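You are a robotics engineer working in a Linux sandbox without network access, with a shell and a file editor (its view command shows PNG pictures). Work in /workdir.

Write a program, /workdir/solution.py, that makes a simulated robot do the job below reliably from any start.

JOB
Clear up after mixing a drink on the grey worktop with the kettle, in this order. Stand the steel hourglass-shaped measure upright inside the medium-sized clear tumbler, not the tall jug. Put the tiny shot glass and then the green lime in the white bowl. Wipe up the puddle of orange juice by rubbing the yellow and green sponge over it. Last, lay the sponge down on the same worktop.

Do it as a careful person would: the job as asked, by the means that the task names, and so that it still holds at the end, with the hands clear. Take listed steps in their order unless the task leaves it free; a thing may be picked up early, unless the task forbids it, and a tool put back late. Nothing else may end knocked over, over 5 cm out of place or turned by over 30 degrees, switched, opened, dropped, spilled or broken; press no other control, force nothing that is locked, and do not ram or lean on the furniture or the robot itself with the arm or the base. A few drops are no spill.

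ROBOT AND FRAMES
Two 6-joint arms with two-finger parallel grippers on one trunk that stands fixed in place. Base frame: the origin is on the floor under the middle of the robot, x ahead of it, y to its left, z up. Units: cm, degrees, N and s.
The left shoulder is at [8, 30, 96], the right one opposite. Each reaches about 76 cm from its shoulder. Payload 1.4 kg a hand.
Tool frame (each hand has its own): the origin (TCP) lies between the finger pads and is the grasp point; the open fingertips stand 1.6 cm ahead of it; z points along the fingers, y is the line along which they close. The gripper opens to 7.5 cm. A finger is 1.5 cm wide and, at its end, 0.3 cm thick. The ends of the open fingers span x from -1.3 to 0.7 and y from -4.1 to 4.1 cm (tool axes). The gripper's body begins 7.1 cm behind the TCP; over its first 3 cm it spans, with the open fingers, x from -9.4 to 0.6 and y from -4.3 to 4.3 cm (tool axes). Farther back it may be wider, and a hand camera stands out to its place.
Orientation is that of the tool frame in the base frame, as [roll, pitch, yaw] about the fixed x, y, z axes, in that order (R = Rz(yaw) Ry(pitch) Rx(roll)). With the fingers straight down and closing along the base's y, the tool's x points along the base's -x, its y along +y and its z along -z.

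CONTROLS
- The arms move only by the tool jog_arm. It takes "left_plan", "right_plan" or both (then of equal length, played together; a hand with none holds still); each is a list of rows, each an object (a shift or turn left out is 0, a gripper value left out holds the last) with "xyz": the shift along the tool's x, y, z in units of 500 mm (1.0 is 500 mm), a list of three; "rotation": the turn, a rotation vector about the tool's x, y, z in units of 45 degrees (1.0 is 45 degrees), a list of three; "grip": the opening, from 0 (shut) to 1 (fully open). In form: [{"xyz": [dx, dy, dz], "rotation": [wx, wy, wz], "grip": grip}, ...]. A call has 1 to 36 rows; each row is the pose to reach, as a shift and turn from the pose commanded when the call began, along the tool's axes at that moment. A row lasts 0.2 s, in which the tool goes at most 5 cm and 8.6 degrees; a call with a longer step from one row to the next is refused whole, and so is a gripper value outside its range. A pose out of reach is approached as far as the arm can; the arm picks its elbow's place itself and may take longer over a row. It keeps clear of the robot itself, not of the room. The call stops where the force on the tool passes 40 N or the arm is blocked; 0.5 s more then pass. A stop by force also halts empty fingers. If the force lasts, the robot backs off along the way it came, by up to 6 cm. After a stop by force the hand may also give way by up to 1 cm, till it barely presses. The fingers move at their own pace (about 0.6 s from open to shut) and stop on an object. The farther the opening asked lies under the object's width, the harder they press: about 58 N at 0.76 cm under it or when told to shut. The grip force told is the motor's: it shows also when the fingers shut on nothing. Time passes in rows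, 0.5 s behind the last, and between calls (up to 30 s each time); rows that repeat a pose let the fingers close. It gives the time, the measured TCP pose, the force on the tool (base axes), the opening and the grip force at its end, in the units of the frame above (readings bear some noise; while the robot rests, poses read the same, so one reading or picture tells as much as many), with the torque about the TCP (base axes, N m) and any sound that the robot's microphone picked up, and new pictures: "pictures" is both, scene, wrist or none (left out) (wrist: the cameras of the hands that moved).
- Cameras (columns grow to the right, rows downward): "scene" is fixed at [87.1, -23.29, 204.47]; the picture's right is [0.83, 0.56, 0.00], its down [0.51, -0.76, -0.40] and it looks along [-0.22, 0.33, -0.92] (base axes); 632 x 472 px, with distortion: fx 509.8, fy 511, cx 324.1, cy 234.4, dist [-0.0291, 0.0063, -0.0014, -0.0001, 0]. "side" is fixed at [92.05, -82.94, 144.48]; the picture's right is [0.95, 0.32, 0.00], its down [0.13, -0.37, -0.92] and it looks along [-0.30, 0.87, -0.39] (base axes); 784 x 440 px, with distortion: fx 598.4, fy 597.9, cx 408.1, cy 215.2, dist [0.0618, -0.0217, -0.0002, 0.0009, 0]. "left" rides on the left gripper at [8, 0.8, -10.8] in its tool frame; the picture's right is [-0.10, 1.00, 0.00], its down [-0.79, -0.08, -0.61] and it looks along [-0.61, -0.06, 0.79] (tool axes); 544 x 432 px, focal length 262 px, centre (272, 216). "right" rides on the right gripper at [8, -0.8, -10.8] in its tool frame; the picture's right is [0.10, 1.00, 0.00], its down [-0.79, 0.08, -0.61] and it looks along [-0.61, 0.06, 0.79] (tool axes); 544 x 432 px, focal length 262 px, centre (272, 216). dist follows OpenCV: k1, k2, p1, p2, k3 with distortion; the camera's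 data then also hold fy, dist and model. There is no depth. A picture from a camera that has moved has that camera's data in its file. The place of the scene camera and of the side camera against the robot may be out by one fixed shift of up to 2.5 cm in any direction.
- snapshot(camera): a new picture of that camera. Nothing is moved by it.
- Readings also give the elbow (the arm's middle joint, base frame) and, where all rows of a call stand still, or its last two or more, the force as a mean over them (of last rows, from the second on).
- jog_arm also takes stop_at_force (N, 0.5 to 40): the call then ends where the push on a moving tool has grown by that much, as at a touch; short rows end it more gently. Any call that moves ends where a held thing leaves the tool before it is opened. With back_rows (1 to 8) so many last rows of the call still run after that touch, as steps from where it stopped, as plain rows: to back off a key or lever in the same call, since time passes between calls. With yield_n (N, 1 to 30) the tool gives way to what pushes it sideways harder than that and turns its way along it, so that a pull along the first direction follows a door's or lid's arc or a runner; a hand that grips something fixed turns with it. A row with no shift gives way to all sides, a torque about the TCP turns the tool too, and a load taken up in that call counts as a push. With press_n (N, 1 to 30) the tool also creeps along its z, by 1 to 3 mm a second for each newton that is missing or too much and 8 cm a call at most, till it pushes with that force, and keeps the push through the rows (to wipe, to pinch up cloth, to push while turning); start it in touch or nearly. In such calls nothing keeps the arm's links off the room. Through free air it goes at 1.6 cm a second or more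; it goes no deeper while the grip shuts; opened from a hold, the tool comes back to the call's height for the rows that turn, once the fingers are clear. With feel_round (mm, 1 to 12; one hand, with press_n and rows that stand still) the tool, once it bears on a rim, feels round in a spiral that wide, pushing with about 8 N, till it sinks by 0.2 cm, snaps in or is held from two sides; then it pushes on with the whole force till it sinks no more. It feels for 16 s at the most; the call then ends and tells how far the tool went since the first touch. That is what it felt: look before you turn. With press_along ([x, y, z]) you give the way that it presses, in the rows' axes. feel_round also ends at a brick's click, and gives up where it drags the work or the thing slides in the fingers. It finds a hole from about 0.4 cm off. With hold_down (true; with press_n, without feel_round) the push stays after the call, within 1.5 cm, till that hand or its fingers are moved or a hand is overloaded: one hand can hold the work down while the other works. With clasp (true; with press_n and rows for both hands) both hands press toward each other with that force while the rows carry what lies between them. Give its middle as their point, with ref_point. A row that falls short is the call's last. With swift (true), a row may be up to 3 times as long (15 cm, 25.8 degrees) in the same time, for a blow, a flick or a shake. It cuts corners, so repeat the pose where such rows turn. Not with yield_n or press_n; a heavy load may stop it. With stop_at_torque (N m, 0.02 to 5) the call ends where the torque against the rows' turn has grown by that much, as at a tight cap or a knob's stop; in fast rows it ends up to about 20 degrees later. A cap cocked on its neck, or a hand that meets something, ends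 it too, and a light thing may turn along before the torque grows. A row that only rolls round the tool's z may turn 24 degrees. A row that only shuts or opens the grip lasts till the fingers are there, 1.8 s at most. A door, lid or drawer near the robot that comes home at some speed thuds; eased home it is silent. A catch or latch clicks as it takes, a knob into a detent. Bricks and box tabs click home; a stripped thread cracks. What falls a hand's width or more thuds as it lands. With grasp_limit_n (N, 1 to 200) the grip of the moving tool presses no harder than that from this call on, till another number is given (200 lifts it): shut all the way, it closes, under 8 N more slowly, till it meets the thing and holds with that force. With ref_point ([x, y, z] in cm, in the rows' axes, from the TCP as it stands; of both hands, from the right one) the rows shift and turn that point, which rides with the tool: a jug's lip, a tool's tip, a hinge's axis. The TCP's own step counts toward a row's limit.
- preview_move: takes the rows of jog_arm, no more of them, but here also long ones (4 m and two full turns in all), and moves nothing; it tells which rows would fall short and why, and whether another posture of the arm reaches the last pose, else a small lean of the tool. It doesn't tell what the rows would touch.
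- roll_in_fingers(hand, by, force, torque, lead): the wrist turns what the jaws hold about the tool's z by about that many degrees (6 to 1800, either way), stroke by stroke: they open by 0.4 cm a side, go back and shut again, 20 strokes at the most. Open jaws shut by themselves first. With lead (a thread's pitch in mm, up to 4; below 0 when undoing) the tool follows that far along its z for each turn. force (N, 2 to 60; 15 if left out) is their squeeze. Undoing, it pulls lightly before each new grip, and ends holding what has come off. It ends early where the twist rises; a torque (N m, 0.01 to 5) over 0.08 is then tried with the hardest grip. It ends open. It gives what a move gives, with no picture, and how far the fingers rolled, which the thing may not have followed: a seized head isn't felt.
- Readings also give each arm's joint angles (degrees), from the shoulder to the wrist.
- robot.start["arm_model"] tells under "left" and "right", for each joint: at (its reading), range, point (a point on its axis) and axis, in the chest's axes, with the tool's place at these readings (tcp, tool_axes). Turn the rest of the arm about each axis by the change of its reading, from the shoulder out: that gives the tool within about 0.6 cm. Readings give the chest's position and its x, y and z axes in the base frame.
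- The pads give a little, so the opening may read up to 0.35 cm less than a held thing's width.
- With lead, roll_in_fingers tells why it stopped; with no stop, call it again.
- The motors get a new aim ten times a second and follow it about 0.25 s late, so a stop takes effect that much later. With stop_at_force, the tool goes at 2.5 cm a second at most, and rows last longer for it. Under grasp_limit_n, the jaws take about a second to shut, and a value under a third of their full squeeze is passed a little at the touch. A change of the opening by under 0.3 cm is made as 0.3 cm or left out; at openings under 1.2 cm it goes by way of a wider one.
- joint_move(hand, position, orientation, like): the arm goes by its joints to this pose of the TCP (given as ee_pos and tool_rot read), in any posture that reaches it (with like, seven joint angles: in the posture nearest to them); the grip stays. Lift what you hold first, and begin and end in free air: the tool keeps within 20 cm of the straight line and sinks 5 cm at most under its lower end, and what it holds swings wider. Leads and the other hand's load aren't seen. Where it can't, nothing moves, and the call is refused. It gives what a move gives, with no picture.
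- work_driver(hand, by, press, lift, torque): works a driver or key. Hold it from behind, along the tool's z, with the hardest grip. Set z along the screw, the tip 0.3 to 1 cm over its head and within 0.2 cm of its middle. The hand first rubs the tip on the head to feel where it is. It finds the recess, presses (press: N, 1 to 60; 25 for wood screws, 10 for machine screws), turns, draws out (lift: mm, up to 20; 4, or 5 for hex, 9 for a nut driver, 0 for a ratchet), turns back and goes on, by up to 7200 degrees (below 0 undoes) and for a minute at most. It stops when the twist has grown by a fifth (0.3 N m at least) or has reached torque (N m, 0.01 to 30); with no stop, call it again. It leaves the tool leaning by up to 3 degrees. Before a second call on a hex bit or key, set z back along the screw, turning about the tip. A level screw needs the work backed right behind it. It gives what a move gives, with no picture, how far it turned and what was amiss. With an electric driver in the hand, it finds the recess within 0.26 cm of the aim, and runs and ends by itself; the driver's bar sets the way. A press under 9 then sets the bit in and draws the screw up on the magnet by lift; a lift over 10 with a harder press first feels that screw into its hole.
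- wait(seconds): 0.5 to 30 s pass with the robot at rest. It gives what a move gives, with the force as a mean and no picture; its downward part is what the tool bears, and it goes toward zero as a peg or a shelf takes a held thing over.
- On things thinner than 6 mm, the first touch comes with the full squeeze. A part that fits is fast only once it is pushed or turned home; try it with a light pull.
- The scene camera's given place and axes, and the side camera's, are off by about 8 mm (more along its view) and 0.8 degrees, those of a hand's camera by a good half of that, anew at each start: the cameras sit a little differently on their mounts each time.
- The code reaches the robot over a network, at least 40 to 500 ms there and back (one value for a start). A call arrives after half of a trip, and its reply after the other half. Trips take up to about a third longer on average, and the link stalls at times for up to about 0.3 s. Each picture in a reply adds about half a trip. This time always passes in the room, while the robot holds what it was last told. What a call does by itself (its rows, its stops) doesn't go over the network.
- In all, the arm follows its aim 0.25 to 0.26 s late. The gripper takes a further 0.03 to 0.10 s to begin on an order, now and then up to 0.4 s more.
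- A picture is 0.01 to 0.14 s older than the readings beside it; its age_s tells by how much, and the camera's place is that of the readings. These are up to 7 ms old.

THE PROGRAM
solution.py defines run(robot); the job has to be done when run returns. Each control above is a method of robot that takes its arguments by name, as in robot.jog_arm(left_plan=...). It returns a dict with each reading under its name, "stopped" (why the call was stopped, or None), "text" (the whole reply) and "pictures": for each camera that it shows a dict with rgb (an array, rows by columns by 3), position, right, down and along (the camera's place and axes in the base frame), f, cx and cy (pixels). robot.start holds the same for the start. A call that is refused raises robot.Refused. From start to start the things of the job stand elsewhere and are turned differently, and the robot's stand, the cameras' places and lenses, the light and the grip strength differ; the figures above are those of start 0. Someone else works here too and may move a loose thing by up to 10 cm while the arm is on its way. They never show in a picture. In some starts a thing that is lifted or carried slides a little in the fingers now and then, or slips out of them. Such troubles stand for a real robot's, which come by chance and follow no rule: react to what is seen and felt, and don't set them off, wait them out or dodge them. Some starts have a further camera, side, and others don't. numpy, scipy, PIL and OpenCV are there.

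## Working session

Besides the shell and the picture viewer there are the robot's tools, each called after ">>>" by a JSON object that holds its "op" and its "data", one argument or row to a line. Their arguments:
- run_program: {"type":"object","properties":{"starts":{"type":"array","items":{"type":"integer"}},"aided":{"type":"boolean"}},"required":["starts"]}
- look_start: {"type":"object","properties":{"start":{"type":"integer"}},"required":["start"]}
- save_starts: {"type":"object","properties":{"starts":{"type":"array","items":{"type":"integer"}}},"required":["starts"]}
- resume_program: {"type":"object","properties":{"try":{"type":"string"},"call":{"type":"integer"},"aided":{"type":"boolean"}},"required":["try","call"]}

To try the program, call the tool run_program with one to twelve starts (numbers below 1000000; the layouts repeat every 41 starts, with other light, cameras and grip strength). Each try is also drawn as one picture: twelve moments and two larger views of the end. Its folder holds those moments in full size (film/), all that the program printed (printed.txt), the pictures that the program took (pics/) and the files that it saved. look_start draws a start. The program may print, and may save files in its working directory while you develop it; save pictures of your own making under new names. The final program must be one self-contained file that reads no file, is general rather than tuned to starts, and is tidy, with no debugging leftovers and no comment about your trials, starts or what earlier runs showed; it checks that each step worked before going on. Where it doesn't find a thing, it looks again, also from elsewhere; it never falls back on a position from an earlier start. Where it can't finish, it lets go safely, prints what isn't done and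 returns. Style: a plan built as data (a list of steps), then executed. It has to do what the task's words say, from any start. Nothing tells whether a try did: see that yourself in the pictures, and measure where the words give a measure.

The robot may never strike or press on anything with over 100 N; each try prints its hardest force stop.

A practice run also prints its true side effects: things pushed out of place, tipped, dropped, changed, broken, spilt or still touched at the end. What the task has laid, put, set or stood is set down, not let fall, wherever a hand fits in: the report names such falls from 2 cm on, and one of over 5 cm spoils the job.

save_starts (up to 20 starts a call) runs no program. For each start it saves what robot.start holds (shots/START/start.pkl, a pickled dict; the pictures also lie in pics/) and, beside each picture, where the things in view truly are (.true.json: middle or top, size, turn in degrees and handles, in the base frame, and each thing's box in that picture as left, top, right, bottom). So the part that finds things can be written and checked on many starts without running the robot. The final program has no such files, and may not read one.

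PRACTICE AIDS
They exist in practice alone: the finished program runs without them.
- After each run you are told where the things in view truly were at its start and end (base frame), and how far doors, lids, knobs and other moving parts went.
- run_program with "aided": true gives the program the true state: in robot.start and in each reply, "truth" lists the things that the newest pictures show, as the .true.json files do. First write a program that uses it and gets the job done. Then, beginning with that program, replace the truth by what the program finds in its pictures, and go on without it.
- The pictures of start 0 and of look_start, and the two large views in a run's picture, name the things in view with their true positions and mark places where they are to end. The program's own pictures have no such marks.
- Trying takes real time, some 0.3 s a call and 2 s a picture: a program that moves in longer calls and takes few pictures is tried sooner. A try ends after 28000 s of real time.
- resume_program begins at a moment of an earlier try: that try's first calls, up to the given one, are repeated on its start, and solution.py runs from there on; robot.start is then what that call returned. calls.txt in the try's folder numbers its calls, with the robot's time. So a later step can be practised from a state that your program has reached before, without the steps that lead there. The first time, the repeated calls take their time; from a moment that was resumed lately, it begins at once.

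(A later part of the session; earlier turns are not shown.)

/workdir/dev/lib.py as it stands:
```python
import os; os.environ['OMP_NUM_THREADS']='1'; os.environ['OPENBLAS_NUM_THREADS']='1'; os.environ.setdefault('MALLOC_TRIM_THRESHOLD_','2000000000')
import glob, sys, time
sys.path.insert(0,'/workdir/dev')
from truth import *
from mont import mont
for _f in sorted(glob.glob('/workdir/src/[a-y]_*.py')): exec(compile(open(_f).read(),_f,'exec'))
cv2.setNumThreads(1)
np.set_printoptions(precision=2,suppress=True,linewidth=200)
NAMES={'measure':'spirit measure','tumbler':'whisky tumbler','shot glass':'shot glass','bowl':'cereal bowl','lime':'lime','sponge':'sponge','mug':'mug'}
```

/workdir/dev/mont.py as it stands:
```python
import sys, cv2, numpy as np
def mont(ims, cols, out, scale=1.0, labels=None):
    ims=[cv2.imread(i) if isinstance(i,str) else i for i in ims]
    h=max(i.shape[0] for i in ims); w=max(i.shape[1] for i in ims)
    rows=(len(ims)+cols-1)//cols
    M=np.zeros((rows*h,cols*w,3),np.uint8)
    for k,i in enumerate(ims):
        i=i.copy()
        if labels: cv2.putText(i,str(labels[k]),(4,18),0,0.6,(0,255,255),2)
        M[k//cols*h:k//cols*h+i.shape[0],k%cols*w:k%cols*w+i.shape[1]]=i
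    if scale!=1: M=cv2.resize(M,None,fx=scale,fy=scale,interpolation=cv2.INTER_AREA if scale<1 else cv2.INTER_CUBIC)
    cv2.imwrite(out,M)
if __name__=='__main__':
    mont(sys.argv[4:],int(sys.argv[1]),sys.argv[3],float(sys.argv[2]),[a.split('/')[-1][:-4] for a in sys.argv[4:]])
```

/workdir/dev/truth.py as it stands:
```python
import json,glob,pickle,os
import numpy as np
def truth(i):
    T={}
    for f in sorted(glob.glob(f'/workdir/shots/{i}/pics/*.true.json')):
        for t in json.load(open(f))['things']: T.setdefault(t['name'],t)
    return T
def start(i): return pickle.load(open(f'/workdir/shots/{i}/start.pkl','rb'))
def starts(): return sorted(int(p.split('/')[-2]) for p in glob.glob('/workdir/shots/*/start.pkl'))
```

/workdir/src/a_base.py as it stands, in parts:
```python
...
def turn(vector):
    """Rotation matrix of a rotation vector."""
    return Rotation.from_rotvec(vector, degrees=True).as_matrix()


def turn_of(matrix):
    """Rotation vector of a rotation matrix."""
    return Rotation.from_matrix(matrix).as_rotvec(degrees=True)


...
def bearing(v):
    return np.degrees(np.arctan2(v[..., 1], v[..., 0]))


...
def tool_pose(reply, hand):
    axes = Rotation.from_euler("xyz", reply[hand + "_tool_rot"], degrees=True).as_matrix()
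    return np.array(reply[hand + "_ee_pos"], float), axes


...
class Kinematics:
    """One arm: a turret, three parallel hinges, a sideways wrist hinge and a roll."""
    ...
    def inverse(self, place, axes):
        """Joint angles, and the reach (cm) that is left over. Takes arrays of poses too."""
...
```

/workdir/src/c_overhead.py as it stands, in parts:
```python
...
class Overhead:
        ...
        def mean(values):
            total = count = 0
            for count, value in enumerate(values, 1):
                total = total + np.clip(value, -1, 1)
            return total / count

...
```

View /workdir/v/m.png

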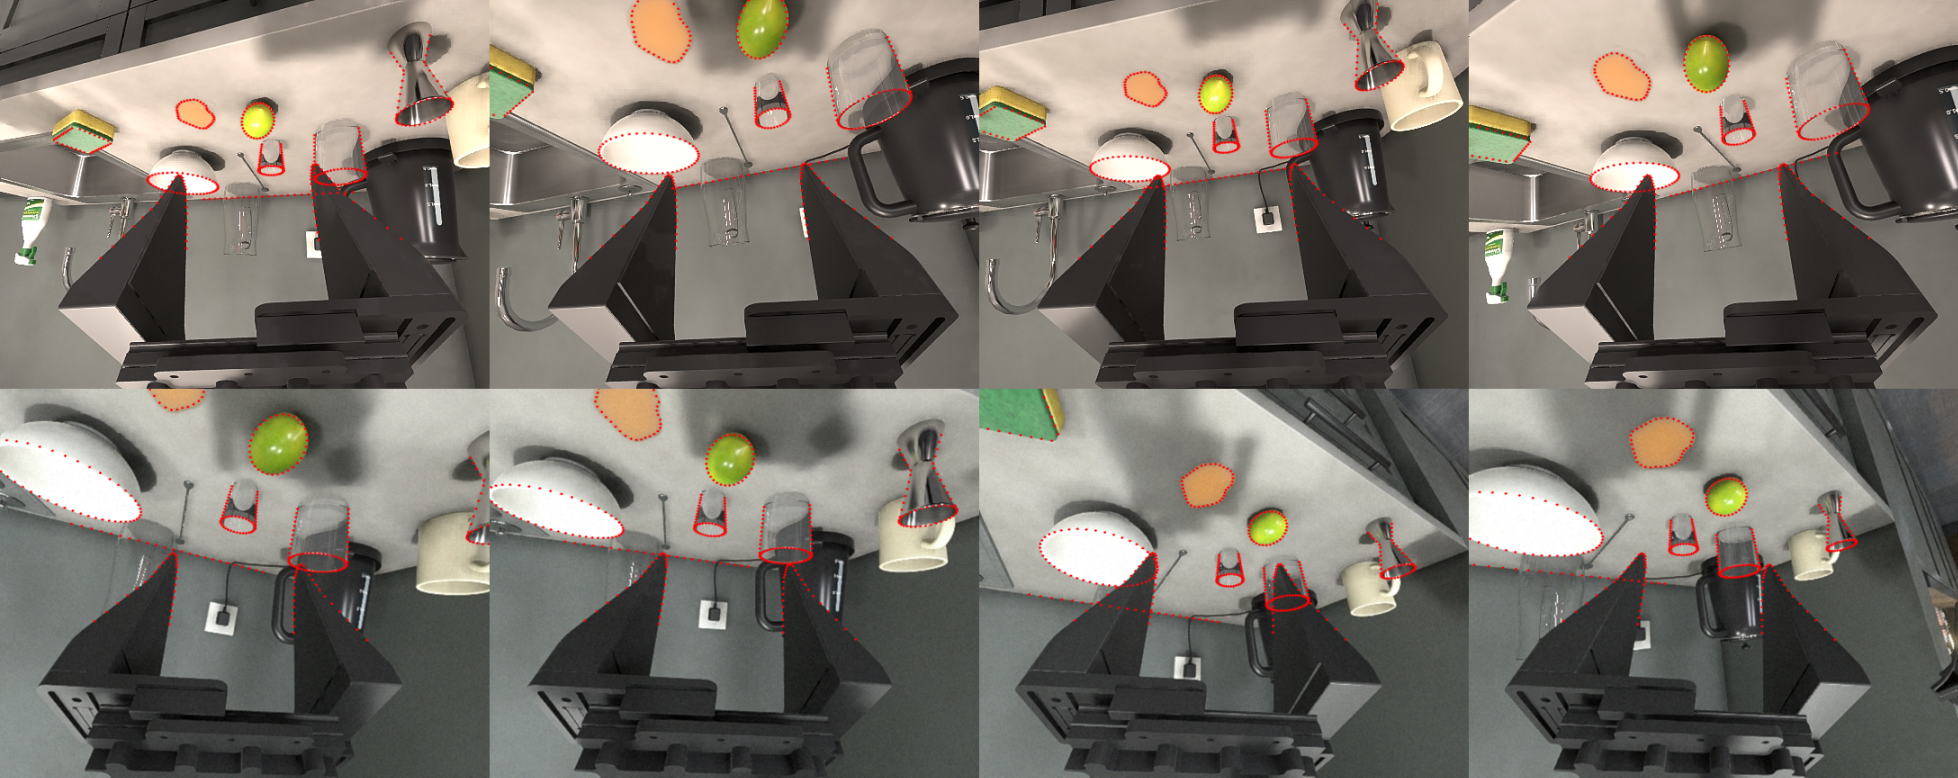

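```bash
cd /workdir/dev; export MALLOC_TRIM_THRESHOLD_=2000000000 MALLOC_MMAP_THRESHOLD_=2000000000; cat > t_fric.py <<'E'
from lib import *
import pickle
for run in ('004_start7','004_start25','004_start3'):
    L=pickle.load(open(f'/workdir/runs/{run}/log.pkl','rb'))
    for h in HANDS:
        K=Kinematics(L[0]['r'],h); prev=None; D=[];E=[];Q=[]
        for e in L:
            if e.get('hand')!=h or 'cp' not in e: continue
            qc=K.inverse(e['cp'],e['cR'])[0]; qr=K.inverse(*tool_pose(e['r'],h))[0]
            if prev is not None and e['tag']=='view':
                pp,pR=prev
                w=turn_of(e['cR']@pR.T)
                qb=K.inverse(e['cp']+(pp-e['cp'])*0.3,turn(-0.3*w)@e['cR'])[0]
                D.append(qc-qb);E.append(qr-qc);Q.append(np.array(e['r'][h+'_joint angles'])[[0,1,3,4,5,6]]-qr)
            prev=(e['cp'],e['cR'])
        D,E=np.array(D),np.array(E)
        out=[]
        for j in range(6):
            m=abs(D[:,j])>0.7
            A=np.c_[np.sign(D[m,j]),np.ones(m.sum())]
            k=np.linalg.lstsq(A,E[m,j],rcond=None)[0]; out.append(f'{k[0]:5.2f} {k[1]:5.2f} ({np.std(E[m,j]-A@k):.2f})')
        print(run,h[0],' | '.join(out)); 
        if run=='004_start7': print(np.mean(Q,0),np.std(Q,0))
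print(np.c_[D,E])
E
python3 t_fric.py
```

```text
004_start7 l -0.15 -0.06 (0.19) | -0.46 -0.20 (0.36) | -0.58  0.37 (0.49) | -0.42 -0.23 (0.24) | -0.32 -0.04 (0.12) | -0.22 -0.04 (0.11)
[ 0.03 -0.03  0.03  0.01  0.04  0.03] [0.04 0.05 0.06 0.05 0.04 0.04]
004_start7 r -0.20 -0.03 (0.12) | -0.78 -0.24 (0.26) | -0.74  0.71 (0.54) | -0.56 -0.27 (0.32) | -0.33  0.02 (0.13) | -0.38 -0.04 (0.16)
[ 0.02 -0.02  0.05 -0.02  0.01  0.02] [0.04 0.06 0.12 0.08 0.05 0.05]
004_start25 l -0.25  0.02 (0.18) | -0.41 -0.12 (0.17) | -0.39  0.35 (0.24) | -0.40 -0.27 (0.25) | -0.40  0.03 (0.23) | -0.27 -0.09 (0.29)
004_start25 r -0.10  0.13 (0.14) | -0.63 -0.08 (0.19) | -0.55  0.28 (0.37) | -0.40 -0.08 (0.27) | -0.24  0.10 (0.13) | -0.24  0.03 (0.14)
004_start3 l -0.11 -0.19 (0.15) | -0.32 -0.12 (0.15) | -0.30  0.12 (0.25) | -0.23 -0.10 (0.26) | -0.29 -0.13 (0.09) | -0.34 -0.14 (0.15)
004_start3 r -0.16 -0.02 (0.11) | -0.53  0.14 (0.20) | -0.54 -0.32 (0.34) | -0.31  0.11 (0.20) | -0.30 -0.02 (0.14) | -0.30  0.02 (0.12)
[[  9.04  17.29 -18.    -1.83   3.34   2.35  -0.29  -0.54   0.66   0.28  -0.52  -0.11]
 [ -4.47   4.5   -8.95   6.49  -5.32  -4.99  -0.07  -0.07  -0.34   0.07   0.04   0.25]
 [ -0.73  -3.61   7.18  -7.21  -2.89  -2.33   0.31   0.88  -0.92   0.54   0.56   0.35]
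 [  3.13   3.39  -3.21   1.41   5.73  -1.28  -0.07  -0.48   0.31  -0.16  -0.16   0.36]
 [ -1.1    3.65  -8.42   4.59  -3.57  -4.12   0.05  -0.55   0.38  -0.27   0.27   0.16]
 [  0.04  -2.99   6.57  -5.38  -0.47  -2.84  -0.1    0.88  -1.15   0.65   0.09   0.2 ]
 [  2.43   9.4  -16.37  16.4    6.48  25.24  -0.25  -0.53   0.45  -0.28  -0.36  -0.47]
 [ -1.5   -0.54   0.45  -0.73  -6.67 -13.38   0.13   0.79  -0.21   0.34   0.19   0.31]
 [  0.22  -1.29  -0.32   0.94   0.24  -1.13  -0.45   0.45   0.52  -0.64  -0.55   0.36]
 [  0.73   3.83  -4.36   4.1    1.81   5.24  -0.18  -0.51   0.56  -0.31  -0.23  -0.12]
 [ -4.39   2.1   -5.35   4.68  -7.6  -10.46   0.2   -0.35   0.11  -0.16   0.27   0.48]
 [  0.44  -6.88   9.57  -7.63   1.97   3.38  -0.28   0.5   -0.53   0.28  -0.42  -0.43]
 [  2.71   9.46 -13.14   6.33   5.34   9.54  -0.14  -0.05  -0.4    0.16  -0.23  -0.26]
 [ -2.81  -0.63   0.34   1.65  -4.15  -6.78   0.22   0.85  -0.3   -0.19   0.35   0.38]]
```

```bash
cd /workdir; python3 - <<'E'
import pickle,numpy as np,sys
sys.path.insert(0,'dev')
from lib import *
r=start(0)
for h in HANDS:
    K=Kinematics(r,h); print(K.range.T, K.foot,K.offset,K.upper,K.fore,K.palm,K.wrist,K.bend,K.side)
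S={}
for i in starts():
    r=start(i)
    for h in HANDS:
        p,R=tool_pose(r,h); K=Kinematics(r,h)
        S.setdefault((h,tuple(np.round(p/2)*2),round(np.degrees(np.arccos(-R[2,2]))/5)*5,round(bearing(-R[:,0])/10)*10),[]).append(i)
for k,v in S.items(): print(k[0],[int(x) for x in k[1]],k[2:],v)
E
```

```text
[[-148.  -88.    2.  -88.    2. -118.]
 [ 173.  118.  175.   88.  178.  118.]] [ 5.99 30.01 96.  ] 2.0 26.394620664067137 25.226442476100356 7.3942691695423 [ -4.41  -0.01 -16.63] 13.763416352607024 1.0
[[-148.  -88.    2.  -88.    2. -118.]
 [ 173.  118.  175.   88.  178.  118.]] [  5.99 -29.99  96.  ] 2.0 26.403789500751593 25.22003370338747 7.3983719798705145 [ -4.4   -0.   -16.63] 13.745706055686938 -1.0
left [40, 30, 88] (0, 0) [0, 9, 18]
right [40, -30, 88] (0, 0) [0, 5, 9, 16, 18]
left [24, 46, 104] (0, 0) [1]
right [50, -30, 88] (0, 0) [1]
left [30, 24, 88] (0, 0) [2, 6, 13, 15, 17, 20, 23, 24, 27, 32, 35, 38]
right [30, -38, 88] (0, 0) [2, 3, 6, 10, 15, 17, 19, 27, 28, 36]
left [22, 50, 88] (0, 0) [3, 4, 31]
right [30, -24, 88] (0, 0) [4, 7, 11, 13, 14, 22, 23, 24, 25, 29, 31, 32, 33, 35, 38, 39]
left [30, 56, 88] (0, 0) [5]
left [30, 38, 88] (0, 0) [7, 10, 11, 14, 19, 22, 25, 28, 29, 33, 36, 39]
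left [30, 30, 88] (0, 0) [8, 34, 37]
right [30, -30, 88] (0, 0) [8, 30, 34, 37]
left [30, 30, 90] (0, 0) [12, 30]
right [30, -24, 90] (0, 0) [12]
left [28, 58, 88] (0, 0) [16]
right [28, -38, 88] (0, 0) [20]
left [30, 30, 104] (0, 0) [26]
right [24, -46, 104] (0, 0) [26]
```

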